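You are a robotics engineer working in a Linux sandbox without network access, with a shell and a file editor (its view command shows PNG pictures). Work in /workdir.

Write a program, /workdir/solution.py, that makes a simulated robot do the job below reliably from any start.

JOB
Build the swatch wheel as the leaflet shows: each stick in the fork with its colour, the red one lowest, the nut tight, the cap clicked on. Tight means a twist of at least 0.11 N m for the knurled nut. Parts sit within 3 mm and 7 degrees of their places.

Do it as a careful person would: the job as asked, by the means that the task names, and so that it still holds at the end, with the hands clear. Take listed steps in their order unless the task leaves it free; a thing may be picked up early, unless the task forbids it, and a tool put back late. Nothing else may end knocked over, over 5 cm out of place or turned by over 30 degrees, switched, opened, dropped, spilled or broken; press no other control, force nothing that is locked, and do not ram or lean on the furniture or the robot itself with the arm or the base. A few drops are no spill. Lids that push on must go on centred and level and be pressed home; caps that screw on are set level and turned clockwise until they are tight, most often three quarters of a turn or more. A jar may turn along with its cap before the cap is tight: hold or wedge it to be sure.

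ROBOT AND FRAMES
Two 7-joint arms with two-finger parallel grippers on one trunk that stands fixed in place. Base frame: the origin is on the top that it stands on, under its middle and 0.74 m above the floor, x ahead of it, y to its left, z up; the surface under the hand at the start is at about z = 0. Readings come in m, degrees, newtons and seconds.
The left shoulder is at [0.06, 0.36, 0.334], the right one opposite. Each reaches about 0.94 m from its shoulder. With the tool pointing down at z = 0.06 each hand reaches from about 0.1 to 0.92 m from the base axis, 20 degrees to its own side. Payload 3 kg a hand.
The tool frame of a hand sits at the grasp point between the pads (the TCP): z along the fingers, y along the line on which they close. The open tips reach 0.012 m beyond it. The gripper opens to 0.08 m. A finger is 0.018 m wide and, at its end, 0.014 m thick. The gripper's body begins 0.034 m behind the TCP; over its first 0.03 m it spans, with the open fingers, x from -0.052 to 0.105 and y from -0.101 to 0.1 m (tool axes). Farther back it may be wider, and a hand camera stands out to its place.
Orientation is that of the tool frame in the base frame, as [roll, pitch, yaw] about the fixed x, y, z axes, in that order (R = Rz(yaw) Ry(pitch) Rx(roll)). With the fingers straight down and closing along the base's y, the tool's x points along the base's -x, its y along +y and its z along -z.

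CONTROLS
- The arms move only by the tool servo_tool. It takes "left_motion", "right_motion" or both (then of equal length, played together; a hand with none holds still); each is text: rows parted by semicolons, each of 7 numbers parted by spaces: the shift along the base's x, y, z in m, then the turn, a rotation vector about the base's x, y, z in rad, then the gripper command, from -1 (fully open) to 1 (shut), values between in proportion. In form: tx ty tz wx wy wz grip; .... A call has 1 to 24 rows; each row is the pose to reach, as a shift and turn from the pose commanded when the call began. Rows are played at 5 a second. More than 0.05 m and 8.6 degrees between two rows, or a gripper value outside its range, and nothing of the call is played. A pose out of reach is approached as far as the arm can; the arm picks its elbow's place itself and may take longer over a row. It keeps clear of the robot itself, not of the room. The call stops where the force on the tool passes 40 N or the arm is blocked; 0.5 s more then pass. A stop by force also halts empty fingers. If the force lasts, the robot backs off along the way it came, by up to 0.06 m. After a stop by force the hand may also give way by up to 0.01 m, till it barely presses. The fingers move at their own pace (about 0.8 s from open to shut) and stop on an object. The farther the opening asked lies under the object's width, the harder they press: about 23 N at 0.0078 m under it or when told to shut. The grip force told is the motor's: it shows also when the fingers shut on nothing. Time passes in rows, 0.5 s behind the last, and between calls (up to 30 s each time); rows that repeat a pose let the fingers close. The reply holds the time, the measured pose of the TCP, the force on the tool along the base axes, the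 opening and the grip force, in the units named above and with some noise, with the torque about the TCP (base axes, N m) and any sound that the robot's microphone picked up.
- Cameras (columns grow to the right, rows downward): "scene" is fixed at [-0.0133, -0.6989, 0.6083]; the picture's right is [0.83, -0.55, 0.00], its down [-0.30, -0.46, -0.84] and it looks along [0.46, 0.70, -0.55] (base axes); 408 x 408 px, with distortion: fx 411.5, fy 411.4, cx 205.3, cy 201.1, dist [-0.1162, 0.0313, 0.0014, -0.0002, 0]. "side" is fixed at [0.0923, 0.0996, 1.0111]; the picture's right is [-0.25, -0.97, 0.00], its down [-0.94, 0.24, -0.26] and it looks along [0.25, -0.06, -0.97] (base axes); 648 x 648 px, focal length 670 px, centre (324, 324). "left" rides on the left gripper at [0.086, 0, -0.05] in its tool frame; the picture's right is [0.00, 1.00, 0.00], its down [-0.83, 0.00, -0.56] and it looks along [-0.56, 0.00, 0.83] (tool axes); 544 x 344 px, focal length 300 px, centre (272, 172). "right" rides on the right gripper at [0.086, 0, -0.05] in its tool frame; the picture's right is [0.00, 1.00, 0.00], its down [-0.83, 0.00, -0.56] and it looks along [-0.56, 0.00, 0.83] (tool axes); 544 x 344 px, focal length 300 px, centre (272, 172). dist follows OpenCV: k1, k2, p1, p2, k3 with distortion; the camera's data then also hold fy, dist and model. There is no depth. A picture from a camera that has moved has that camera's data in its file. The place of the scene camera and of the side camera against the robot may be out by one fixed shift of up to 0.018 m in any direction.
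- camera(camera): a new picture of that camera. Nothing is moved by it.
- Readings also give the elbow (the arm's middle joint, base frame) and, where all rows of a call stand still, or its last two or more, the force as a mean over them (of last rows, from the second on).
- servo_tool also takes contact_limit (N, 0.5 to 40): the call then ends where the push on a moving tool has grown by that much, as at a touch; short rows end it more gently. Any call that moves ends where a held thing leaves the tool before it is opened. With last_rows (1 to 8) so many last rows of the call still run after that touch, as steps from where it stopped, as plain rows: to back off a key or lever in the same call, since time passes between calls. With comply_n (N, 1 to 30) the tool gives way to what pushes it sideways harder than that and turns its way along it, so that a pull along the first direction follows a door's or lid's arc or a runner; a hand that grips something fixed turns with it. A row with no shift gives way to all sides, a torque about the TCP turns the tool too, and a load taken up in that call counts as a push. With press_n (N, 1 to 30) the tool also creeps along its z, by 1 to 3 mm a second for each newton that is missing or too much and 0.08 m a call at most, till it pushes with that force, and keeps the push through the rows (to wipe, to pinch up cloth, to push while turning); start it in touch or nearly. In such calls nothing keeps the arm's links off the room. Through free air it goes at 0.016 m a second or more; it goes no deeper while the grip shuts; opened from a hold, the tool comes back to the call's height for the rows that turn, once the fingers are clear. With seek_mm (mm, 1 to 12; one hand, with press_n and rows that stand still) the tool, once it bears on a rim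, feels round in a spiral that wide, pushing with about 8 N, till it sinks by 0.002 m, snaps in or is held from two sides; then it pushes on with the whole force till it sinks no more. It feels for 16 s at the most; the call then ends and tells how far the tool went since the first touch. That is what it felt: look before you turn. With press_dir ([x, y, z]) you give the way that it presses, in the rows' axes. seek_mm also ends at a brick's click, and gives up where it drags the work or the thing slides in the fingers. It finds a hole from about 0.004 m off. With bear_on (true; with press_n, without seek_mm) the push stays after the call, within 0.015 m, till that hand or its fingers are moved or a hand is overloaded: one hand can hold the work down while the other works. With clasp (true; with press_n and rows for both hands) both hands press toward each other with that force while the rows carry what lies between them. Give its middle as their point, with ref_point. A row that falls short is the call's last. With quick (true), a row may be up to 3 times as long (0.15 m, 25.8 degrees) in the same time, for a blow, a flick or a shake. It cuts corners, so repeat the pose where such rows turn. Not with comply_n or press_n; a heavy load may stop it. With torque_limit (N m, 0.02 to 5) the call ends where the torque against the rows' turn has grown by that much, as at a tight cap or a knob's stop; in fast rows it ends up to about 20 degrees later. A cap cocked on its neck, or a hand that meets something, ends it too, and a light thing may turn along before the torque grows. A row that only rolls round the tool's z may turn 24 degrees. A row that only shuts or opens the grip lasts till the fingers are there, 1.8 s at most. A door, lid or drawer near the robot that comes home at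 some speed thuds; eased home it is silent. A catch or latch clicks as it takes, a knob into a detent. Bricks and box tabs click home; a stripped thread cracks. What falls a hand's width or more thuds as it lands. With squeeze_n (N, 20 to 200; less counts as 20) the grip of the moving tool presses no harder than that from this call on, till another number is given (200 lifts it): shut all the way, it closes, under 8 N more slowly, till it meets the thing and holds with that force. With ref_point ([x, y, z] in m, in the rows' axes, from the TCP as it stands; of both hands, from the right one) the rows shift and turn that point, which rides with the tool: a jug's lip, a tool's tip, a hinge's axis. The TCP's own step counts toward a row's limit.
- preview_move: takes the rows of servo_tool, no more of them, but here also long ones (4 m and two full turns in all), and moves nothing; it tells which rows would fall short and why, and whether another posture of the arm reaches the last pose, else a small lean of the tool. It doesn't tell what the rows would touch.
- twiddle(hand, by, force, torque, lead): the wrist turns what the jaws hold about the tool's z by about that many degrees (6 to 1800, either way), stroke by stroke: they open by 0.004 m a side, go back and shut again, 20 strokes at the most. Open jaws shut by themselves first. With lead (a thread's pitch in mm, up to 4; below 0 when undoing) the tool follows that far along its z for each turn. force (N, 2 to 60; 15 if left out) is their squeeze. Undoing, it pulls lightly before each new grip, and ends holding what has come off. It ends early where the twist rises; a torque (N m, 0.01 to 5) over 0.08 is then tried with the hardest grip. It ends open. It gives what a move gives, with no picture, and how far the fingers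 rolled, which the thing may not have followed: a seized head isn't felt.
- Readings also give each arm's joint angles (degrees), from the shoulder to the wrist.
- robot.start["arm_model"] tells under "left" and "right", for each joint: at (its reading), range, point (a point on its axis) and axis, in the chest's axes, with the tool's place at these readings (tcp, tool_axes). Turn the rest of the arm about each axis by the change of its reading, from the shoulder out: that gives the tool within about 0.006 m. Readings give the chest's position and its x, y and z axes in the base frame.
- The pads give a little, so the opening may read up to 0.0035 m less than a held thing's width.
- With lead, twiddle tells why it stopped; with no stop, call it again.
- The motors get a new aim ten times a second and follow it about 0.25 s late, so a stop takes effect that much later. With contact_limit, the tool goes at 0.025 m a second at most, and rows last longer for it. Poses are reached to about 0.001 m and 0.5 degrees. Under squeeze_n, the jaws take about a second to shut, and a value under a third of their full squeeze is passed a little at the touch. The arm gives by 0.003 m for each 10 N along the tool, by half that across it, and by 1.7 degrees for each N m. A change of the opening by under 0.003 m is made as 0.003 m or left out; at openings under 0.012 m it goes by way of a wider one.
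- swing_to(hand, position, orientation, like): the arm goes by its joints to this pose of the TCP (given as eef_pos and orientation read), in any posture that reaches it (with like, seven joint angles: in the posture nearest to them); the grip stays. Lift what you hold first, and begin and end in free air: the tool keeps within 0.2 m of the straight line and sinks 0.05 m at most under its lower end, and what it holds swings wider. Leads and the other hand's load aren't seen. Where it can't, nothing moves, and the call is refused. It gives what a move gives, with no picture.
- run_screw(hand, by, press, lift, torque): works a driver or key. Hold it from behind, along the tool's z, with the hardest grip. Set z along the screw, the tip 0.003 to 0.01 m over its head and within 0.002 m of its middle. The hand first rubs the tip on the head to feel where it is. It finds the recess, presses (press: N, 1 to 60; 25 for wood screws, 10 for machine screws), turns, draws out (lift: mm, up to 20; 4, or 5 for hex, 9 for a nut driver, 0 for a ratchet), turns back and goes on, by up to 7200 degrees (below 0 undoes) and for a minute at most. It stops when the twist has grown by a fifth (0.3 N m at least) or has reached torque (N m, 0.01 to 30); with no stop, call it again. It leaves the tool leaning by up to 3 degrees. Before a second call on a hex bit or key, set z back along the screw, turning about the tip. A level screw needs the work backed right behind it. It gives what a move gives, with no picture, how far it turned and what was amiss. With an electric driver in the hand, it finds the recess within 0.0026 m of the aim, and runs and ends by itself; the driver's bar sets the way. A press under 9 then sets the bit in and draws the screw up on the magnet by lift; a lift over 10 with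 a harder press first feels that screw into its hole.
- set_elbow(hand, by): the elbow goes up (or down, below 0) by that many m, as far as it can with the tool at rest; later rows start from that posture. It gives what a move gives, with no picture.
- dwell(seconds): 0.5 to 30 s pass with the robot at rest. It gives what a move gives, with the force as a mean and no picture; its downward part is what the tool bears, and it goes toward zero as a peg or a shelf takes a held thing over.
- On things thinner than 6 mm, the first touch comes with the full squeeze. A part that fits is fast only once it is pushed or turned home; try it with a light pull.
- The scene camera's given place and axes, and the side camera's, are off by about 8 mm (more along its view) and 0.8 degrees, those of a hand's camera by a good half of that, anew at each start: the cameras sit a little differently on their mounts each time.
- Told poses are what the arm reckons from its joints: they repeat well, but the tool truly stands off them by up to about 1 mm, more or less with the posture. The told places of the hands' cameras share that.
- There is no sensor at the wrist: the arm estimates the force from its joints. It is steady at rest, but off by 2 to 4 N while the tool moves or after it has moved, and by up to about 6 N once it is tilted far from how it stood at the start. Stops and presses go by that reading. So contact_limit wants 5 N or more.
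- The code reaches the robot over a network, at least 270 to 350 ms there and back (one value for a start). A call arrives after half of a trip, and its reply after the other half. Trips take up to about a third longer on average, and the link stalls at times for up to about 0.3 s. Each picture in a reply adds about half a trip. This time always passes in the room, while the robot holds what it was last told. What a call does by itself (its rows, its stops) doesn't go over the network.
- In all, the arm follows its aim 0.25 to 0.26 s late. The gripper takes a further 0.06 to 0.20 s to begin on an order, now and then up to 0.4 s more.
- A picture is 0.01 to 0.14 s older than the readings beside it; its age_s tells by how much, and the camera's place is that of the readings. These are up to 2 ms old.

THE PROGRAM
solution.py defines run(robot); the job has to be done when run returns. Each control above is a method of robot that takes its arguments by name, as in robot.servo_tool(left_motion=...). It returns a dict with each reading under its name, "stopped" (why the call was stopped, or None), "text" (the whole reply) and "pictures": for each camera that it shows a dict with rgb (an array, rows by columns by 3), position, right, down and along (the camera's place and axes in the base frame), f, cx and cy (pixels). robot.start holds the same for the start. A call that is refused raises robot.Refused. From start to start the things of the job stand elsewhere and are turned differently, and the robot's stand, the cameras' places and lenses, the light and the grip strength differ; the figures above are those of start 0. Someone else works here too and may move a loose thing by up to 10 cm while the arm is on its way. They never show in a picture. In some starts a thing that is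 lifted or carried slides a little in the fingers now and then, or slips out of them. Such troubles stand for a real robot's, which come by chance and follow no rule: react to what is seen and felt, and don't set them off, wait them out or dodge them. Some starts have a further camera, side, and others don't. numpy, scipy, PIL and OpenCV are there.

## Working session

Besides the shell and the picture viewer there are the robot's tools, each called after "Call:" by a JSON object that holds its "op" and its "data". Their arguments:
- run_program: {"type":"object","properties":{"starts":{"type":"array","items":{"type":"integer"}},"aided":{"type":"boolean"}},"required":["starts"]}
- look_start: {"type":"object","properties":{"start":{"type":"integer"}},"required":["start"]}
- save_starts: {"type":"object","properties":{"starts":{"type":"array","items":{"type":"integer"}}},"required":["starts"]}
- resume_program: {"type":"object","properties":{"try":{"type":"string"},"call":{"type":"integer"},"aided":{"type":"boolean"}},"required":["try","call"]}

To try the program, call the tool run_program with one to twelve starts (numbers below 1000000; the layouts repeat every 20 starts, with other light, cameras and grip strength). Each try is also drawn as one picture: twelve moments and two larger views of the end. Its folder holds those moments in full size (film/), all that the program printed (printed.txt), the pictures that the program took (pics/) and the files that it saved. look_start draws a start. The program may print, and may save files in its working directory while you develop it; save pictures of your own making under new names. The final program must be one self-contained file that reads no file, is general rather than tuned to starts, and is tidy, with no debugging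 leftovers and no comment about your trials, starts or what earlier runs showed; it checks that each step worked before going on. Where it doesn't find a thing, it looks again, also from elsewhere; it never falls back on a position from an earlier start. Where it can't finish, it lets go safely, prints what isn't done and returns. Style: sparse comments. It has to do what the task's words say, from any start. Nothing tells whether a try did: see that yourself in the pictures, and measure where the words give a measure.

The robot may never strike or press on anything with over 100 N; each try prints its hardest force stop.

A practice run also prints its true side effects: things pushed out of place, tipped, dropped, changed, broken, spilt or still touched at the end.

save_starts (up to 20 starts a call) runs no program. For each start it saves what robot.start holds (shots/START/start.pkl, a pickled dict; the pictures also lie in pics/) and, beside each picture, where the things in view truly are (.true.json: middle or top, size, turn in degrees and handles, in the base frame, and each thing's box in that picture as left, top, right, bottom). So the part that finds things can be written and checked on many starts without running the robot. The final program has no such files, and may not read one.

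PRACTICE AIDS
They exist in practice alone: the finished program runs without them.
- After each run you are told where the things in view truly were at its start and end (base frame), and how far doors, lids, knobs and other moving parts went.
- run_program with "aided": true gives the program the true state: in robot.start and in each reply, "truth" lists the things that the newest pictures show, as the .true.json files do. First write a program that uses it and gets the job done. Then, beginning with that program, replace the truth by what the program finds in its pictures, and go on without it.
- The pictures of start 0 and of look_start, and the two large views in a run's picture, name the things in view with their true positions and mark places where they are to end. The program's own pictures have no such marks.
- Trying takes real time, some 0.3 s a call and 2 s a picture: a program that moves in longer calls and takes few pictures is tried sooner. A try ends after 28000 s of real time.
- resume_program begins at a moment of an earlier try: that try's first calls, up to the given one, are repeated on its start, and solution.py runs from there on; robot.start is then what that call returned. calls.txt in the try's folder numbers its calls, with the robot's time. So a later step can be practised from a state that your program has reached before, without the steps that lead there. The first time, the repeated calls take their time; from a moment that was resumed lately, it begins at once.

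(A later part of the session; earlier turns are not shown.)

```bash
cd /workdir; ls; wc -l src/*; cat dev/t50.py; cat dev/x8.py; cat dev/mk.sh; cat dev/build.sh
```

```text
__pycache__
dev
pics
runs
shots
solution.py
src
start0
view
  108 src/1_head.py
  176 src/2_view.py
  389 src/3_things.py
  357 src/4_arm.py
  346 src/5_look.py
  175 src/6_plan.py
  340 src/7_job.py
 1891 total
from off import *
job=job_at('042_start112','red'); room=job.room
for giver in room.arms:
  for lean in (0,10,20,30,36):
    g=stick_grasp(.04,lean); held=inv(g.pose)
    T = shift(0.42, 0, 0.46) @ turn('z', 90 * giver.outward) @ pointing_down(90 + lean / 2)
    U=T@held@turn('x',180)@stick_grasp(.075,0).pose; back=shift(z=-.12)
    a=room.reach(giver,[T,T@back],.02); b=room.reach(room.other(giver),[U@back,U,U@back],.03)
    print(giver.side,lean,a and (a[0].round(),round(a[1],1)),b and (b[0].round(),round(b[1],1)))

STEPS = 2
_back, SEEN = shows_its_back, []
def shows_its_back(view, stick):
    SEEN.append(1)
    return _back(view, stick) or len(SEEN) == 1
#!/bin/bash
# mk.sh RUN LABEL POST : resume build with POST appended after the tail
cd /workdir; dev/build.sh "$1" "$2"; [ -n "$3" ] && cat $3 >> solution.py; python3 -m py_compile solution.py
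#!/bin/bash
# build.sh [final | RUN SNAPNAME]   (prints the try and call for resume_program)
cd /workdir
if [ "$1" = final ]; then cat src/[1-8]*.py | grep -vE '^\s*(dbg(_view)?|snap)\(' > solution.py
else cat src/[1-8]*.py $EXTRA > solution.py
  if [ -n "$1" ]; then D=$(ls -d /workdir/runs/$1* | head -1); echo "REPLAY = ('$D/log.pkl', '$2')" >> solution.py
    python3 -c "
import pickle,re
L=pickle.load(open('$D/log.pkl','rb')); n=L['snaps']['$2'][0]
print('$D'.split('/')[-1],'call',n,'refused before:',sum(isinstance(c[2],str) for c in L['calls'][:n]),'of',len(L['calls']),'calls.txt lines',len(open('$D/calls.txt').readlines()))"
  else echo "REPLAY = None" >> solution.py; fi
  cat dev/tail.py >> solution.py
fi
python3 -m py_compile solution.py && wc -l solution.py
```

```bash
cd /workdir; cat src/4_arm*
```

```text
FINGER_POINTS = 22
PALM = np.vstack([grid(np.linspace(-0.018, 0.018, 5), np.linspace(-0.1, 0.1, 17), [-0.035]),
                  grid((-0.03, 0.03), np.linspace(-0.1, 0.1, 9), (-0.06, -0.08, -0.1)),
                  grid([-0.052], (-0.02, 0, 0.02), (-0.043, -0.063, -0.083)),
                  grid([0.09], (-0.02, 0, 0.02), [-0.046]), grid([0.105], (-0.02, 0, 0.02), [-0.068]),
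                  grid((0.05, 0.072), (-0.02, 0.02), [-0.06])])


def fingertips(opening):
    across = opening / 2 + np.array([0, 0.007, 0.014])
    return grid((-0.009, 0, 0.009), np.r_[across, -across], [FINGER_TIP])


def hand_body(T, opening, load=None):
    """Spheres (centre, radius) that outline the hand; the first FINGER_POINTS are its fingers."""
    knuckles = grid((-0.011, 0.011), (-opening / 2 - 0.024, opening / 2 + 0.024), [-0.015])
    points = np.vstack([fingertips(opening), knuckles, PALM] + ([] if load is None else [load]))
    return np.vstack([np.c_[apply(T, points), np.zeros(len(points))],
                      np.c_[apply(T, grid([0], [0], (-0.13, -0.2, -0.25))), np.full(3, 0.052)]])


def above(T, rise=0.1):
    """A tool pose drawn back from T, upward and the way that the hand leans."""
    return shift(*(-0.9 * rise * T[:2, 2]), rise) @ T


def lowest(T, points):
    return apply(T, points)[:, 2].min()


def box_gap(P, poses, low, high):
    """How far each point is from the nearest of some like boxes that stand at these poses."""
    T = inv(np.array(list(poses) + [shift(z=-9)]))
    local = P @ T[:, :3, :3].transpose(0, 2, 1) + T[:, None, :3, 3]
    return np.maximum(low - local, local - high).max(2).min(0)


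class Arm:
    """One arm: its readings, its kinematics, its moves and its camera."""

    def __init__(self, robot, side):
        self.robot, self.side = robot, side
        self.outward = 1 if side == 'left' else -1
        model, chest = robot.start['arm_model'][side], np.array(robot.start['chest position'])
        self.zero, self.limits = np.array(model['at'], float), np.array(model['range'], float)
        self.pivots, self.axes = model['point'] + chest, np.array(model['axis'], float)
        self.axes /= length(self.axes)[:, None]
        self.rest = shift(*(model['tcp'] + chest))
        self.rest[:3, :3] = Rotation.from_matrix(np.transpose(model['tool_axes'])).as_matrix()
        self.shoulder, self.heard_click = self.pivots[0], False
        self.read(robot.start)
        self.aim, self.opening = self.pose.copy(), 0.08
        picture = robot.start['pictures'][side]
        camera = shift(*picture['position'])
        camera[:3, :3] = Rotation.from_matrix(np.c_[picture['right'], picture['down'], picture['along']]).as_matrix()
        self.mount = inv(self.pose) @ camera
        self.gains, self.finger_margin = np.ones(3, np.float32), 60
        self.holds, self.held, self.grasp = None, None, None
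        self.home = placed((0.28, 0.42 * self.outward, 0.7), -45 * self.outward) @ pointing_down()
        self.home_joints = self.postures(self.home)[0][0]
        self.home_body = self.body(self.home_joints, 0.08)

    def read(self, reply):
        key = self.side + '_'
        self.pose = shift(*reply[key + 'eef_pos'])
        self.pose[:3, :3] = Rotation.from_euler('xyz', reply[key + 'orientation'], degrees=True).as_matrix()
        self.joints = np.array(reply[key + 'joint angles'], float)
        self.width = reply[key + 'gripper_width']
        self.heard_click |= any(sound in str(reply.get('heard')) for sound in ('snap', 'click'))
        dbg(' ', self.side[0], self.pose[:3, 3] * 1e3, 'w', self.width, 'F', np.array(reply[key + 'contact_force']), 'q', self.joints, reply.get('stopped') or '')
        return reply

    def forward(self, joints):
        T, pivots, axes = np.eye(4), [], []
        for axis, point, angle in zip(self.axes, self.pivots, np.radians(joints - self.zero)):
            pivots.append(T[:3, :3] @ point + T[:3, 3])
            axes.append(T[:3, :3] @ axis)
            S = spin(axis * angle)
            S[:3, 3] = point - S[:3, :3] @ point
            T = T @ S
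        return T @ self.rest, np.array(pivots), np.array(axes)

    def solve(self, T, joints):
        """The easiest posture for T near these joints, and its strain; None if T is out of reach."""
        low, high = self.limits.T
        room = np.array([20, 15, 20, 10, 20, 18, 14])
        ease = np.array([0, 0, 1 / 50, 0, 1 / 80, 0, 0])
        q = np.clip(joints, low + 2, high - 2)
        for _ in range(40):
            now, pivots, axes = self.forward(q)
            miss = np.r_[(T[:3, 3] - now[:3, 3]) * 5000, cv2.Rodrigues(T[:3, :3] @ now[:3, :3].T)[0][:, 0] * 1500]
            J = np.radians(np.c_[np.cross(axes, now[:3, 3] - pivots) * 5000, axes * 1500].T)
            excess = (q - np.clip(q, low + room, high - room)) / room * 2.5
            firm = (excess != 0) / room * 2.5
            step = np.linalg.solve(J.T @ J + np.diag(ease ** 2 + firm ** 2 + 2e-4),
                                   J.T @ miss - ease ** 2 * q - firm * excess)
            q = q + step / max(1, abs(step).max() / 20)
            if abs(step).max() < 0.05:
                break
        if length(miss) > 5 or (q < low + 2.5).any() or (q > high - 2.5).any():
            return None
        return q, float(((ease * q) ** 2).sum() + (excess ** 2).sum())

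    def postures(self, T):
        """Elbow-up postures for T, the easiest first."""
        wrist = apply(T, (0, 0, -0.2)) - self.shoulder
        seed = np.array([np.degrees(np.arctan2(wrist[1], wrist[0])) * self.axes[0, 2], 0, 0, 130, 0, 50, 0])
        now, _, axes = self.forward(seed)
        heading = T[:3, 0] - T[2, 0] * T[:3, 2] / T[2, 2] if abs(T[2, 2]) > 0.3 else T[:3, 0]
        roll = (np.degrees(np.arctan2(heading[1], heading[0])) - yaw_of(now)) * np.sign(axes[6, 2])
        middle = self.limits[6].mean()
        roll = middle + wrap(roll - middle)
        found = []
        for swivel, laps in itertools.product((0, -50, 50), (0, -np.sign(roll - middle))):
            if abs(roll + 360 * laps - middle) < 225 and not (found and found[0][1] < 0.5):
                result = self.solve(T, seed + [-swivel, 0, swivel, 0, 0, 0, roll + 360 * laps])
                if result and all(abs(result[0] - q).max() > 10 for q, _ in found):
                    found.append(result)
        return sorted(found, key=lambda f: f[1])

    def body(self, joints, opening, load=None):
        """Spheres (centre, radius) that outline the arm from the elbow on, and what it holds."""
        T, pivots, axes = self.forward(joints)
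        forearm = np.vstack([np.linspace(pivots[3], pivots[5], 5), pivots[5] - 0.07 * axes[5]])
        return np.vstack([hand_body(T, opening, load), np.c_[forearm, np.full(6, 0.07)]])

    @property
    def load(self):
        return None if self.holds is None else apply(self.held, points_of(self.holds))

    def move(self, T=None, opening=None, step=0.04, rest=1, **options):
        """A straight move. Gives the reason if it was stopped."""
        T = self.aim if T is None else T
        self.opening = self.opening if opening is None else opening
        grip = 1 - self.opening / 0.04
        while True:
            way, roll = T[:3, 3] - self.aim[:3, 3], rotvec(T @ inv(self.aim))
            count = int(max(1, np.ceil(length(way) / step), np.ceil(np.degrees(length(roll)) / 8)))
            parts = [k / count for k in range(1, min(count, 24 - rest) + 1)]
            rows = [np.r_[way * f, roll * f, grip] for f in parts + parts[-1:] * rest]
            motion = '; '.join(' '.join('%.6f' % v for v in row) for row in rows)
            stopped = self.read(self.robot.servo_tool(**{self.side + '_motion': motion}, **options))['stopped']
            self.aim[:3, :3] = spin(rows[-1][3:6])[:3, :3] @ self.aim[:3, :3]
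            self.aim[:3, 3] += rows[-1][:3]
            if stopped or 'press_n' in options or length(self.aim[:3, 3] - self.pose[:3, 3]) > 0.004:
                self.aim = self.pose.copy()
                return stopped or (None if 'press_n' in options else 'fell short')
            if parts[-1] == 1:
                return None

    def go_on(self, T, **options):
        """A straight move that has to arrive."""
        stopped = self.move(T, **options)
        if stopped:
            raise Trouble('the %s hand did not get through: %s' % (self.side, stopped))

    def rise(self):
        if self.aim[2, 3] < 0.1:
            self.move(above(self.aim, 0.12 - self.aim[2, 3]))

    def swings(self, start, end):
        """Cuts a way by the joints into swings in which the tool keeps near a straight line."""
        path = np.array([self.forward(q)[0][:3, 3] for q in np.linspace(start, end, 9)])
        if length(path - np.linspace(path[0], path[-1], 9)).max() < 0.12 and path[:, 2].min() > path[::8, 2].min() - 0.02:
            return [end]
        return self.swings(start, (start + end) / 2) + self.swings((start + end) / 2, end)

    def swing(self, T, joints):
        angles = Rotation.from_matrix(T[:3, :3]).as_euler('xyz', degrees=True)
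        stopped = self.read(self.robot.swing_to(hand=self.side, position=T[:3, 3].tolist(),
                                                orientation=angles.tolist(), like=joints.tolist()))['stopped']
        self.aim = (self.pose if stopped else T).copy()
        if stopped:
            raise Trouble('the %s arm was stopped on its way: %s' % (self.side, stopped))

    def twiddle(self, degrees):
        """Screws on what is between the fingers. Tells whether the twist rose to TIGHT."""
        reply = self.read(self.robot.twiddle(hand=self.side, by=float(degrees), force=12, torque=TIGHT, lead=PITCH * 1e3))
        dbg('twiddle', degrees, reply.get('fingers rolled'), reply.get('strokes'))
        self.aim, self.opening = self.pose.copy(), self.width
        return 'torque asked' in (reply['stopped'] or '')

    def look(self):
        view = View(self.robot.camera(camera=self.side)['pictures'][self.side], self)
        dbg_view(view)
        return view


class Room:
    """Where things are, and what the arms have to keep clear of."""

    def __init__(self, arms):
        self.arms = arms
        self.base, self.leaflet, self.racks, self.loose, self.stack = None, None, [], {}, 0
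        self.parked, self.last, self.random = set(), arms[0], np.random.default_rng(0)

    def other(self, arm):
        return self.arms[arm is self.arms[0]]

    @property
    def seats(self):
        return [seat(k) for k in range(self.stack)]

    def placed_sticks(self):
        return [self.base @ T for T in self.seats]

    def loose_sticks(self, but=None):
        return [T for name, T in self.loose.items() if name in COLOURS and name != but]

    def leaflet_gap(self, P):
        if self.leaflet is None:
            return np.maximum(P[:, 2] - LEAFLET_H - 0.02, 0.38 - P[:, 0])
        x, y, z = apply(inv(self.leaflet), P).T
        face = (z * LEAFLET_DEPTH - x * LEAFLET_H) / np.hypot(LEAFLET_H, LEAFLET_DEPTH)
        return np.max([face, abs(y) - LEAFLET_W / 2 - 0.005, z - LEAFLET_H - 0.01], 0)

    def wheel_gap(self, P):
        x, y, z = apply(inv(self.base), P).T
        r = np.hypot(x, y)
        level = FIRST_LEVEL + np.round(-np.degrees(np.arctan2(y, x)) / FORK_STEP) % 13 * STICK_T
        return np.min([np.maximum(r - PLATE_R, z - PLATE_TOP), np.maximum(abs(r - FORK_R) - 0.004, z - level - 0.009),
                       np.maximum(r - 0.004, z - PIN_TOP), self.sticks_gap(P, self.placed_sticks())], 0)

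    @staticmethod
    def sticks_gap(P, sticks):
        return np.min([box_gap(P, sticks, (start, -side, -1), (end, side, top)) for start, end, side, top in (
            (-RING_R, RING_R, RING_R, 0.001), (0, 0.085, STICK_W / 2, 0.001), (0.085, TIP_END, 0.0075, 0.004))], 0)

    def racks_gap(self, P):
        return np.min([box_gap(P, self.racks, (-0.008, -0.028, -1), (0.095, 0.028, -0.011))] +
                      [box_gap(P, self.racks, (x - 0.005, -0.028, -1), (x + 0.005, 0.028, -0.001)) for x in RAILS], 0)

    def things_gap(self, P, but=None):
        """The room round all that lies on the top, but one thing."""
        gaps = [self.racks_gap(P), self.sticks_gap(P, self.loose_sticks(but))]
        for kind, T in self.loose.items():
            if kind in PROFILES and kind != but:
                middle = middle_of(kind, T)
                gaps.append(np.maximum(length(P[:, :2] - middle[:2]) - 0.015, P[:, 2] - middle[2] - 0.011))
        return np.min(gaps if self.base is None else gaps + [self.wheel_gap(P)], 0)

    def robot_gap(self, arm, spheres, swinging=False):
        """The room round the post in the middle and round the stands of both arms."""
        x, y, z, radius = spheres.T
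        gaps = [np.max([x - 0.078, abs(y) - 0.028, abs(z - 0.09) - 0.017], 0) - 0.004,
                np.hypot(x + 0.18 * np.clip(z - 0.11, 0, 1), y) - np.interp(z, (0.08, 0.12), (0.06, 0.045))]
        for other in self.arms:
            stand = np.interp(z, (0.02, 0.045, 0.2, 0.26), (0.09, 0.108, 0.112, 0.13))
            if other is arm:
                stand -= np.select([radius > 0.06, radius > 0], [0.078, 0.008], 0.015)
            elif swinging:
                stand += np.interp(z + radius, (0.08, 0.14), (0, 0.055))
            gaps.append(np.maximum(length(spheres[:, :2] - other.shoulder[:2]) - stand, z - 0.42))
        return np.min(gaps, 0)

    def clearance(self, arm, spheres, beside, target=None):
        """The least room left round an arm's body, beyond the margins.

        beside is the other arm's body. With a target the fingers are reaching in; without, the arm swings.
        """
        P, radius = spheres[:, :3], spheres[:, 3]
        reach = [T[:2, 3] for T in self.racks + list(self.loose.values())] + [(0, 0)]
        walls = np.maximum((0.74, 0.62), np.max(reach, 0) + (0.1, 0.16))
        margin = np.full(len(P), 0.004 if target else 0.008)
        margin[:FINGER_POINTS] *= target is None
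        gaps = [P[:, 2] - margin / 2, self.things_gap(P, target) - margin, self.leaflet_gap(P) - 0.01,
                (walls - P[:, :2]).min(1), self.robot_gap(arm, spheres, target is None),
                (length(P[:, None] - beside[:, :3]) - beside[:, 3]).min(1) - 0.04]
        return float((np.min(gaps, 0) - radius).min())

    def reach(self, arm, poses, opening, target=None):
        """The posture for the first of these poses from which all of them are in reach and clear.

        Gives it with its cost, or None.
        """
        best, beside = None, self.other(arm).home_body
        targets, hands = [None] + [target] * len(poses), [hand_body(T, opening) for T in poses]
        if any(self.clearance(arm, hand, beside, s) < 0 for hand, s in list(zip(hands, targets))[::-1]):
            return None
        tight = min((self.robot_gap(arm, hand) - hand[:, 3]).min() for hand in hands)
        extra = 100 * max(0.0, 0.02 - tight) + 5 * max(0.0, length(poses[0][:2, 3] - arm.shoulder[:2]) - 0.55)
        for first, _ in arm.postures(poses[0]):
            q, cost = first, 0.0
            for T, s in zip(poses, targets):
                result = arm.solve(T, q)
                if not result or self.clearance(arm, arm.body(result[0], opening), beside, s) < 0:
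                    break
                q, cost = result[0], max(cost, result[1])
            else:
                if best is None or cost + extra < best[1]:
                    best = first, cost + extra
        return best

    def route(self, arm, end, direct):
        """A clear way to a posture, as a list of postures; failing the direct one, by random ones between."""
        def room(q):
            body = arm.body(q, arm.opening, load)
            return min(self.clearance(arm, body, beside), body[:FINGER_POINTS, 2].min() - floor)

        def is_clear(a, b):
            count = int(abs(b - a).max() / 5) + 4
            postures, least = np.linspace(a, b, count), np.linspace(min(0, room(a)), min(0, room(b)), count) - 0.002
            return all(room(postures[i]) > least[i] for i in self.random.permutation(count))

        start, load, beside = arm.joints, arm.load, self.other(arm).body(self.other(arm).joints, 0.08)
        floor = min(0.085, *(arm.forward(q)[0][2, 3] - 0.035 for q in (start, end)))
        if direct and is_clear(start, end):
            return [end]
        heads, tails = [], []
        for stray in np.linspace(0.2, 1.2, 500):
            via = start + self.random.random() * (end - start)
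            via = via + stray * (self.random.random() * (arm.home_joints - via) + self.random.normal(0, 15, 7))
            if np.min([via - arm.limits[:, 0], arm.limits[:, 1] - via]) > 10 and room(via) > 0.005:
                head, tail = is_clear(start, via), is_clear(via, end)
                if head and tail:
                    return [via, end]
                for a, b in [(via, q) for q in tails[-8:] if head] + [(q, via) for q in heads[-8:] if tail]:
                    if is_clear(a, b):
                        return [a, b, end]
                heads, tails = heads + [via] * head, tails + [via] * tail
        raise Trouble('the %s arm finds no clear way' % arm.side)

    def travel(self, arm, T, joints):
        """Brings the tool through free air to T, in that posture."""
        for attempt in range(8):
            route = self.route(arm, joints, direct=not attempt)
            dbg('route', len(route)) if len(route) > 1 else 0
            try:
                for q in [q for leg in zip([arm.joints] + route, route) for q in arm.swings(*leg)]:
                    arm.swing(T if q is joints else arm.forward(q)[0], q)
                return
            except arm.robot.Refused as refusal:
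                dbg('refused', refusal)
                reason = refusal
        raise Trouble('the %s arm cannot swing there: %s' % (arm.side, reason))

    def park(self, arm):
        if arm not in self.parked:
            arm.rise()
            self.travel(arm, arm.home, arm.home_joints)
            self.parked.add(arm)

    def go(self, arm, T, joints=None, alone=True):
        """Takes the arm to T; with alone, the other one gets out of its way first."""
        if joints is None:
            found = self.reach(arm, [T], arm.opening)
            if found is None:
                raise Trouble('a place is out of reach of the %s arm' % arm.side)
            joints = found[0]
        if alone:
            self.park(self.other(arm))
        self.parked.discard(arm)
        self.last = arm
        arm.rise()
        self.travel(arm, T, joints)
```

```bash
cd /workdir; cat src/6_plan*
```

```text
Grasp = namedtuple('Grasp', 'cost pose lean width opening shallow')  # pose: of the tool, in the thing's footing
Plan = namedtuple('Plan', 'cost arm grasp pick goal place')  # pick, place: postures above both ends


def footing(name, T):
    """The frame in which grasps are given: a stick's own without its roll, or a level one under a part."""
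    if name in COLOURS:
        return unrolled(T)
    x, y, z = middle_of(name, T)
    if is_upright(T):
        return shift(x, y, T[2, 3])
    return placed((x, y, z - RADIUS[name]), np.degrees(np.arctan2(T[1, 2], T[0, 2])))


def stick_grasp(at, lean, reverse=False, shallow=False):
    """A shallow grasp is for a stick that lies on something: the fingertips rest on that too."""
    pose = shift(at) @ turn('z', 180 * reverse) @ pointing_down(lean) @ shift(z=-0.008)
    if shallow:
        pose = shift(z=-lowest(pose, fingertips(0))) @ pose
    cost = 0.08 * abs(lean) * (1 + 3 * shallow) + 0.5 * (at != 0.04) + 0.5 * reverse + 1.5 * shallow
    return Grasp(cost, pose, lean, STICK_W if 0 < at < 0.085 else 2 * RING_R, 0.019, shallow)


def part_grasp(width, yaw, lean=0):
    pose = turn('z', yaw) @ pointing_down(lean)
    return Grasp(0.04 * abs(lean), shift(z=0.002 - lowest(pose, fingertips(0))) @ pose, lean, width, width + 0.014, False)


def side_grasp(kind, yaw, lean):
    """For a part that lies on its side. Taken askew, it turns as the fingers close."""
    c, s = abs(turn('z', yaw)[:2, 0])
    grasp = part_grasp(2 * RADIUS[kind] * c + HEIGHT[kind] * s, yaw, lean)
    return grasp._replace(cost=grasp.cost + 4 * c * s)


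def sweeping(grasp, side, back):
    """The grasp with the hand wide open and off to one side, so that one finger sweeps the part in."""
    way = grasp.pose[:3, 1] * side * (0.037 - grasp.width / 2) - grasp.pose[:3, 2] * (back, back, 0)
    return grasp._replace(cost=grasp.cost + 2 + 200 * back, pose=shift(*way) @ grasp.pose, opening=0.08)


def threading_poses(base, k, held):
    """The tool's poses with stick k high over the pin, and as low as the fingers can go."""
    drop = max(0.0, -lowest(inv(held), fingertips(STICK_W))) + 0.0005
    return [base @ placed((0, 0, z), fork_yaw(k)) @ inv(held) for z in (0.115, seat(k)[2, 3] + drop)]


class Planner:
    """Chooses arms, grasps and free places."""

    def __init__(self, room):
        self.room, self.failures = room, Counter()

    def best(self, name, grasps, sequel):
        """The easiest plan; sequel(arm, grasp, held) gives the (cost, pose, posture) of its other end."""
        room, best = self.room, None
        thing = room.loose[name]
        rises = (0.1, 0.065, 0.05, 0.035, 0.02, 0) if 0.005 < apart(thing, room.base) < PLATE_R else (0.1, 0)
        options = [(grasp.cost + 0.1 * (arm is not room.last) + 1.5 * self.failures[name, arm.side, grasp.lean], arm, grasp)
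                   for grasp in grasps for arm in room.arms]
        for cost, arm, grasp in sorted(options, key=lambda o: o[0]):
            if best and best.cost < cost + 0.15:
                break
            T = footing(name, thing) @ grasp.pose
            pick = room.reach(arm, [above(T, rise) for rise in rises], grasp.opening, name)
            if pick and (not best or cost + pick[1] < best.cost):
                place = sequel(arm, grasp, inv(T) @ thing)
                if place and (not best or cost + max(pick[1], place[0]) < best.cost):
                    best = Plan(cost + max(pick[1], place[0]), arm, grasp, pick[0], *place[1:])
        return best

    def fitting(self, name):
        """A plan to take a thing to the pin when its turn comes, or None."""
        room, stack = self.room, self.room.stack
        room.stack = ORDER.index(name) if name in COLOURS else 0 if name == 'collar' else len(ORDER)
        try:
            return self.threading(name) if name in COLOURS else self.centring(name)
        finally:
            room.stack = stack

    def threading(self, name):
        def sequel(arm, grasp, held):
            poses = threading_poses(room.base, room.stack, held)
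            found = room.reach(arm, poses, 0.016, name)
            return found and (found[1], poses[0], found[0])

        room = self.room
        way_up = apply(room.loose[name], points_of(name)) + (0, 0, 0.01)
        if not is_flat(room.loose[name]) or room.sticks_gap(way_up, room.placed_sticks()).min() < 0.003:
            return None
        grasps = [stick_grasp(at, lean, False, shallow) for at in (0.04, 0.03, 0.048)
                  for lean, shallow in ((0, False), (10, False), (20, False), (30, False), (36, False), (0, True))]
        return self.best(name, grasps, sequel)

    def centring(self, name):
        def sequel(arm, grasp, held):
            if (arm, grasp.lean) not in hubs:
                hubs[arm, grasp.lean] = self.over_hub(name, arm, grasp.lean)
            return hubs[arm, grasp.lean]

        hubs, leans = {}, (0, 15) if name in ('collar', 'washer') else [0]
        grasps = [part_grasp(2 * RADIUS[name], yaw, lean) for yaw in range(0, 360, 20) for lean in leans]
        return self.best(name, grasps, sequel) if self.room.loose[name][2, 2] > 0.996 else None

    def over_hub(self, name, arm, lean):
        options = []
        for yaw in (0, -30, -60, -90, -120, -150, 30, 60):
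            T = shift(*self.room.base[:2, 3], 0.11) @ part_grasp(0, yaw * arm.outward, lean).pose
            rolls = np.linspace(0, STROKE, 4) if name == 'nut' else [0]
            found = self.room.reach(arm, [T] + [shift(z=-0.058) @ T @ turn('z', roll) for roll in rolls], 0.04, name)
            if found:
                options.append((found[1] + 0.002 * abs(yaw), T, found[0]))
        return min(options, key=lambda o: o[0], default=None)

    def standing(self, name, sequel=None):
        """A plan to tip a lying part up until it falls on its underside."""
        def upright(arm, grasp, held):
            return self.setting_down(name, arm, held, grasp._replace(lean=-24 if grasp.lean > 0 else 48))

        grasps = [part_grasp(2 * RADIUS[name], yaw, lean) for yaw, lean in ((0, 44), (180, -22))]
        return self.best(name, [g._replace(pose=shift(0.002) @ g.pose, cost=0) for g in grasps], sequel or upright)

    def moving(self, name):
        """A plan to put a thing where it is easier to take."""
        def sequel(arm, grasp, held):
            return self.setting_down(name, arm, held, grasp)

        leans = (0, 15, 30, 40, 50, -15, -24)
        if name in COLOURS:
            return self.best(name, [stick_grasp(*g) for g in itertools.product(
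                (0.04, 0.03, 0.05, 0.06, 0.0, 0.075, 0.1), leans, (False, True), (False, True))], sequel)
        grasp_at = partial(part_grasp, 2 * RADIUS[name]) if is_upright(self.room.loose[name]) else partial(side_grasp, name)
        grasps = [grasp_at(yaw, lean) for yaw in range(0, 360, 10) for lean in leans]
        raised = [g._replace(cost=g.cost + 1, pose=shift(z=0.003) @ g.pose) for g in grasps if g.lean == 0]
        swept = [sweeping(g, *way) for g in grasps if g.lean == 50 for way in itertools.product((-1, 1), (0, 0.004, 0.008))]
        return self.best(name, grasps + raised + swept, sequel)

    def free_gap(self, name, P):
        room = self.room
        return np.min([room.things_gap(P, name), room.leaflet_gap(P) - 0.03, length(P[:, :2] - room.base[:2, 3]) - TIP_END,
                       room.robot_gap(room.last, np.c_[P, np.zeros(len(P))]) - 0.04], 0)

    def setting_down(self, name, arm, held, grasp, anywhere=False):
        """Where this arm can lay down what it holds, so that it is easy to take again: (cost, pose, posture)."""
        room = self.room
        points = grid(np.arange(0.15, 0.6, 0.03), np.arange(-0.42, 0.43, 0.03), [0])
        gaps = self.free_gap(name, points)
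        near = length(points[:, :2] - arm.shoulder[:2])
        start = room.loose[name] if name in room.loose else arm.pose
        merit = (3 * np.minimum(gaps, 0.07) - 0.3 * length(points[:, :2] - start[:2, 3]) -
                 abs(near - np.clip(near, 0.33, 0.55)) - (gaps < 0.03))
        body = apply(held, points_of(name))
        for i, yaw in itertools.product(np.argsort(-merit)[:40], (0, 45, -45, 90, -90, 135, -135, 180)):
            T = turn('z', yaw) @ pointing_down(grasp.lean)
            middle = apply(T, body).mean(0)
            T = shift(*(points[i, :2] - middle[:2]), 0.0006 - lowest(T, np.vstack([body, fingertips(0)]))) @ T
            if self.free_gap(name, apply(T, body) * (1, 1, 0)).min() > 0.018:
                found = room.reach(arm, [above(T), T], grasp.width + 0.014, name)
                if found and (anywhere or (found[1] < 2 and self.is_handy(name, at_rest(name, T @ held)))):
                    return found[1], T, found[0]
        return None

    def is_handy(self, name, T):
        loose, self.room.loose = self.room.loose, {**self.room.loose, name: T}
        failures, self.failures = self.failures, Counter()
        try:
            if name in PROFILES and not is_upright(T):
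                plan = self.standing(name, lambda arm, grasp, held: (0, None, None))
            else:
                plan = self.fitting(name)
            return plan is not None and plan.cost < plan.grasp.cost + 1.5
        finally:
            self.room.loose, self.failures = loose, failures
```

```bash
cd /workdir; cat src/7_job*
```

```text
Step = namedtuple('Step', 'title thing action tries needed')


class Job:
    def __init__(self, robot):
        self.robot = robot
        self.room = Room([Arm(robot, 'left'), Arm(robot, 'right')])
        self.lookout, self.planner = Lookout(self.room), Planner(self.room)
        self.setbacks, self.last_grasp, self.at_pin, self.last_seen = 0, None, None, None

    # Taking and letting go

    def take(self, name, plan):
        """Tells whether it is a stick that lay face down."""
        def at_thing():
            return footing(name, room.loose[name]) @ grasp.pose

        room, arm, grasp = self.room, plan.arm, plan.grasp
        dbg('PLAN', name, arm.side, round(plan.cost, 2), 'lean', grasp.lean, grasp.pose[:3, 3] * 1e3, grasp.shallow, plan.pick, plan.place)
        self.last_grasp = name, arm.side, grasp.lean
        room.go(arm, above(at_thing()), plan.pick)
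        arm.move(opening=grasp.opening, rest=2)
        view = arm.look()
        self.lookout.sight(view, name, 0.015)
        if name in COLOURS:
            self.lookout.check_colour(view, name)
        face_down = name in COLOURS and shows_its_back(view, room.loose[name])
        arm.go_on(above(at_thing(), 0.025))
        self.lookout.sight(arm.look(), name, 0.006)
        arm.go_on(at_thing() @ shift(z=-0.002 * grasp.shallow), step=0.003, contact_limit=8)
        if grasp.shallow:
            arm.move(at_thing() @ shift(z=0.002), step=0.0005, contact_limit=6)
        arm.move(opening=0.0)
        on_edge = name in COLOURS and not is_flat(room.loose[name])
        if not (EMPTY if on_edge else 0.48 * grasp.width) < arm.width < grasp.width + 0.003:
            raise Trouble('the fingers missed the %s' % title(name))
        thing = room.loose.pop(name)
        arm.holds, arm.held, arm.grasp = name, inv(arm.pose) @ thing, grasp
        arm.held[1, 3] -= apply(arm.held, (grasp.pose[0, 3], 0, 0) if name in COLOURS else (0, 0, HEIGHT[name] / 2))[1]
        straight_up = PIN_TOP + 0.008 - thing[2, 3] if apart(thing, room.base) < 0.005 else 0.02
        arm.move(shift(z=straight_up) @ arm.aim, step=0.01, rest=0)
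        arm.move(above(arm.aim, 0.1 - straight_up))
        self.check_held(arm)
        return face_down

    def check_held(self, arm):
        if arm.width < EMPTY:
            raise Trouble('the %s slipped out of the fingers' % title(arm.holds))

    def check_grip(self, arm):
        """Looks at how a thing sits in the fingers, before it goes on the pin."""
        self.check_held(arm)
        if self.lookout.sight_held(arm.look()) < 0.35 and self.setbacks < 2:
            raise Trouble('the %s is not in the fingers as it was' % title(arm.holds))

    def carry(self, arm, T, joints=None):
        self.room.go(arm, T, joints)
        arm.move()
        self.check_held(arm)

    def release(self, arm, gap):
        arm.move(opening=arm.width + gap)
        arm.holds = None

    def set_down(self, arm, T, joints):
        name = arm.holds
        self.carry(arm, above(T), joints)
        arm.go_on(above(T, 0.015))
        arm.move(T, step=0.002, contact_limit=8)
        self.check_held(arm)
        self.lookout.note(name, at_rest(name, arm.pose @ arm.held))
        self.release(arm, 0.014)
        arm.move(above(arm.aim))

    def turn_over(self, giver):
        """Passes a stick to the other hand, which takes it from the far side and lays it down."""
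        room, grasp, back = self.room, stick_grasp(0.075, 0), shift(z=-0.12)
        taker = room.other(giver)
        T = shift(0.42, 0, 0.46) @ turn('z', 90 * giver.outward) @ pointing_down(90 + giver.grasp.lean / 2)
        self.carry(giver, T)
        T = giver.pose @ giver.held @ turn('x', 180) @ grasp.pose
        room.go(taker, T @ back, alone=False)
        if not taker.move(T, opening=0.03, step=0.01, contact_limit=10):
            taker.move(opening=0.0)
        if 0.48 * STICK_W < taker.width < 2 * STICK_W:
            taker.holds, taker.held, taker.grasp = giver.holds, inv(grasp.pose), grasp
        self.release(giver if taker.holds else taker, 0.014)
        for arm in (giver, taker):
            arm.move(arm.aim @ back)
        self.empty_hands()

    def make_ready(self, name):
        """Moves a thing, or stands it up, until there is a plan to fit it. Gives that plan."""
        room = self.room
        if name not in room.loose:
            self.lookout.search(name)
        for _ in range(6):
            if name in self.lookout.doubted:
                self.lookout.examine(name)
            plan = self.planner.fitting(name)
            if plan and plan.cost < 5:
                return plan
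            lies = name in PROFILES and not is_upright(room.loose[name])
            move = lies and self.planner.standing(name) or self.planner.moving(name)
            if plan and (not move or plan.cost < move.cost + 3):
                return plan
            if not move:
                break
            self.take(name, move)
            self.set_down(move.arm, move.goal, move.place)
        raise Trouble('the %s cannot be reached' % title(name))

    # Onto the pin

    def fit(self, name, turns=0):
        plan = self.make_ready(name)
        arm = plan.arm
        if self.take(name, plan) and turns < 2:
            self.turn_over(arm)
            return self.fit(name, turns + 1)
        self.at_pin = name
        if name in COLOURS:
            self.thread_stick(ORDER.index(name), plan)
        else:
            self.thread_part(name, plan)
        self.release(arm, 0.006 if name in COLOURS else 0.008)
        arm.move(shift(z=0.125 - arm.aim[2, 3]) @ arm.aim)
        if not self.is_in_place(name, arm.look()):
            raise Trouble('the %s is not in its place' % title(name))

    def is_in_place(self, name, view):
        """Checks a thing that was let go at the pin, and notes how it sits there."""
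        room = self.room
        if name in COLOURS:
            k = ORDER.index(name)
            room.stack += stick_in_fork(view, k, self.lookout.sight_base(view, [room.base @ seat(k)]))
            return room.stack > k
        height = self.lookout.height_on_pin(name, view)
        if height is not None and height > DOWN_LEVEL[name]:
            room.loose[name] = room.base @ shift(z=height)
        elif height is not None:
            room.loose.pop(name, None)
            return True
        return False

    def thread_stick(self, k, plan):
        def over_pin(z, ahead):
            return base @ placed((0, 0, z), fork_yaw(k)) @ shift(ahead) @ inv(arm.held)

        room, arm = self.room, plan.arm
        self.carry(arm, threading_poses(room.base, k, arm.held)[0], plan.place)
        eye = apply(inv(arm.held), arm.mount[:3, 3])
        pin_in_sight = max(0.0, 0.045 + 0.07 * eye[0] / eye[2])
        for attempt, offset in enumerate((0, 0, 0.0009, -0.0009, 0.0016, -0.0016)):
            view = arm.look()
            self.lookout.sight_held(view)
            base = self.lookout.sight_base(view, [arm.pose @ arm.held])
            hand = hand_body(threading_poses(base, k, arm.held)[1], 0.016)
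            if room.clearance(arm, hand, room.other(arm).home_body, arm.holds) < -0.004:
                raise Trouble('the %s has tipped in the fingers' % title(arm.holds))
            arm.go_on(over_pin(PIN_TOP + 0.007, pin_in_sight), rest=2)
            self.check_grip(arm)
            arm.go_on(over_pin(PIN_TOP + 0.003, offset))
            dbg('hover', (inv(base) @ arm.pose @ arm.held)[:3, 3] * 1e3)
            stopped = arm.move(over_pin(PIN_TOP - 0.013, offset), step=0.0015, contact_limit=6)
            self.check_held(arm)
            if not stopped and self.lookout.ring_is_down(arm.look(), 0.08 + 0.05 * attempt):
                arm.move(threading_poses(base, k, arm.held)[1], step=0.003, contact_limit=8)
                return
            arm.go_on(shift(z=0.115 - (arm.aim @ arm.held)[2, 3]) @ arm.aim)
        raise Trouble('the %s does not go on the pin' % title(arm.holds))

    def thread_part(self, kind, plan):
        def at(z):
            return hub @ shift(z=z) @ inv(arm.held)

        def is_on():
            self.check_held(arm)
            return (inv(hub) @ arm.pose @ arm.held)[2, 3] < PIN_TOP - 0.004

        arm = plan.arm
        arm.held = shift(*arm.held[:3, 3]) @ inv(pointing_down(plan.grasp.lean))
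        self.carry(arm, plan.goal, plan.place)
        for each in self.room.arms:
            each.heard_click = False
        for attempt in range(4):
            view = arm.look()
            base = self.lookout.sight_base(view)
            self.lookout.sight_held(view)
            hub = base @ turn('z', yaw_of(plan.goal) + 180 - yaw_of(base))
            arm.go_on(at(PIN_TOP + 0.005), rest=2)
            self.check_grip(arm)
            arm.go_on(at(PIN_TOP + 0.002))
            arm.move(at(PIN_TOP - 0.005), step=0.001, contact_limit=6)
            if attempt and not is_on():
                arm.move(press_n=5, press_dir=[0, 0, -1], seek_mm=1 + attempt, rest=4)
            dbg('entry', (inv(hub) @ arm.pose @ arm.held)[:3, 3] * 1e3)
            if is_on():
                break
            arm.go_on(at(0.11))
        else:
            raise Trouble('the %s does not go on the pin' % kind)
        for _ in range(3):
            before = arm.aim[2, 3]
            if not arm.move(at(LET_GO_LEVEL[kind]), step=0.002, contact_limit=8) or before - arm.aim[2, 3] < 0.001:
                break
        dbg('down', (inv(hub) @ arm.pose @ arm.held)[:3, 3] * 1e3)

    # Fastening

    def hand_to_hub(self, kind):
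        """Brings an open hand over a part on the pin. Gives the arm, the tool's axes and the part's height."""
        for arm in (self.room.last, self.room.other(self.room.last)):
            found = self.planner.over_hub(kind, arm, 0)
            if found:
                self.room.go(arm, *found[1:])
                arm.move(opening=2 * RADIUS[kind] + 0.008, rest=2)
                return arm, turn('z', yaw_of(arm.aim) + 180) @ pointing_down(), self.height_of(kind, arm)
        raise Trouble('the hub is out of reach')

    def height_of(self, kind, arm):
        height = self.lookout.height_on_pin(kind, arm.look())
        if height is None or height > DOWN_LEVEL[kind]:
            raise Trouble('the %s is not down on the pin' % kind)
        return height

    def tighten_nut(self):
        """Stroke by stroke, centring the hand anew each time, as the base is loose."""
        def at_nut():
            return shift(*self.room.base[:2, 3], height + FINGER_TIP + 0.002) @ axes

        arm, axes, height = self.hand_to_hub('nut')
        stops = strokes_at_home = 0
        for _ in range(45):
            arm.go_on(at_nut(), step=0.01)
            degrees = (height - HOME_LEVEL['nut']) / PITCH * 360 - 60
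            stops = stops + 1 if arm.twiddle(np.clip(degrees, 50, STROKE)) else 0
            arm.go_on(at_nut(), rest=2)
            height = self.height_of('nut', arm)
            short = height - HOME_LEVEL['nut']
            strokes_at_home += short < 0.0004
            if (stops >= 2 and short < 0.0007 * (stops - 1)) or strokes_at_home > 10:
                arm.move(shift(z=0.05) @ arm.aim)
                return
            if stops == 5:
                break
        raise Trouble('the nut does not screw down tight')

    def press_cap(self):
        """With the shut fingers, ever harder, until it clicks."""
        def clicked():
            return any(each.heard_click for each in self.room.arms)

        arm, axes, height = self.hand_to_hub('cap')
        top = shift(*self.room.base[:2, 3], height + HEIGHT['cap'] + FINGER_TIP) @ axes
        for force, step in ((24, 0.001), (37, 0.001), (40, 0.005)):
            if not clicked():
                arm.go_on(shift(z=0.004) @ top, opening=0.0, rest=4)
                arm.move(shift(z=-0.0005) @ top, contact_limit=6)
                arm.move(shift(z=-0.019) @ top, step=step, contact_limit=force)
                dbg('press', force, clicked())
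        arm.go_on(shift(z=0.02) @ top, opening=0.03, rest=2)
        if self.height_of('cap', arm) > HOME_LEVEL['cap'] + 0.0007 and not clicked():
            raise Trouble('the cap has not clicked on')

    # The whole job

    def empty_hands(self):
        for arm in self.room.arms:
            if arm.opening == 0:
                arm.move(rest=3)
            if arm.holds and arm.width > EMPTY:
                arm.rise()
                choose = partial(self.planner.setting_down, arm.holds, arm, arm.held, arm.grasp)
                place = choose() or choose(anywhere=True)
                if not place:
                    raise Trouble('there is no free place for the %s' % title(arm.holds))
                self.set_down(arm, *place[1:])
            elif arm.opening == 0:
                self.release(arm, 0.01)

    def recover(self, name):
        """Empties the hands and finds the thing again. Tells whether it has come to its place after all."""
        room = self.room
        if room.last.holds or self.setbacks == 1:
            self.last_seen = room.last.pose[:3, 3] * (1, 1, 0)
        self.planner.failures[self.last_grasp] += 1
        if 'base' in self.lookout.doubted:
            self.lookout.seek_base()
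        self.empty_hands()
        if name is None:
            return False
        if name == self.at_pin and (name not in room.loose or apart(room.loose[name], room.base) < 0.005):
            room.loose.pop(name, None)
            if any(self.is_in_place(name, view) for view in self.lookout.views_of(room.base[:3, 3] + (0, 0, 0.04), 0.2, 2, 10)):
                return True
            if name in room.loose:
                return False
        self.lookout.search(name, middle_of(name, room.loose[name]) if name in room.loose else self.last_seen)
        return False

    def finish(self):
        self.empty_hands()
        for arm in self.room.arms:
            self.room.park(arm)

    def attempt(self, step):
        self.last_grasp = None
        for self.setbacks in range(step.tries):
            try:
                if not (self.setbacks and self.recover(step.thing)):
                    step.action()
                return True
            except (Trouble, self.robot.Refused) as trouble:
                print('Setback:', trouble)
        return False

    def steps(self):
        """Things that are hard to take are laid ready first, while there is room round the wheel."""
        yield Step('find the things', None, self.lookout.survey, 3, True)
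        for name in PARTS:
            yield Step('lay the %s ready' % title(name), name, partial(self.make_ready, name), 3, False)
        for name in PARTS:
            yield Step('fit the %s' % title(name), name, partial(self.fit, name), 7, True)
            if name == 'nut':
                yield Step('tighten the nut', None, self.tighten_nut, 3, True)
        yield Step('click the cap on', None, self.press_cap, 3, True)

    def build(self):
        steps = list(self.steps())
        while steps and (self.attempt(steps[0]) or not steps[0].needed):
            steps.pop(0)
        left = [step.title for step in steps if step.needed]
        if not self.attempt(Step('clear the hands', None, self.finish, 3, True)):
            left.append('clear the hands')
        print('Not done: %s.' % ', '.join(left) if left else 'The swatch wheel is built.')


def run(robot):
    Job(robot).build()
```

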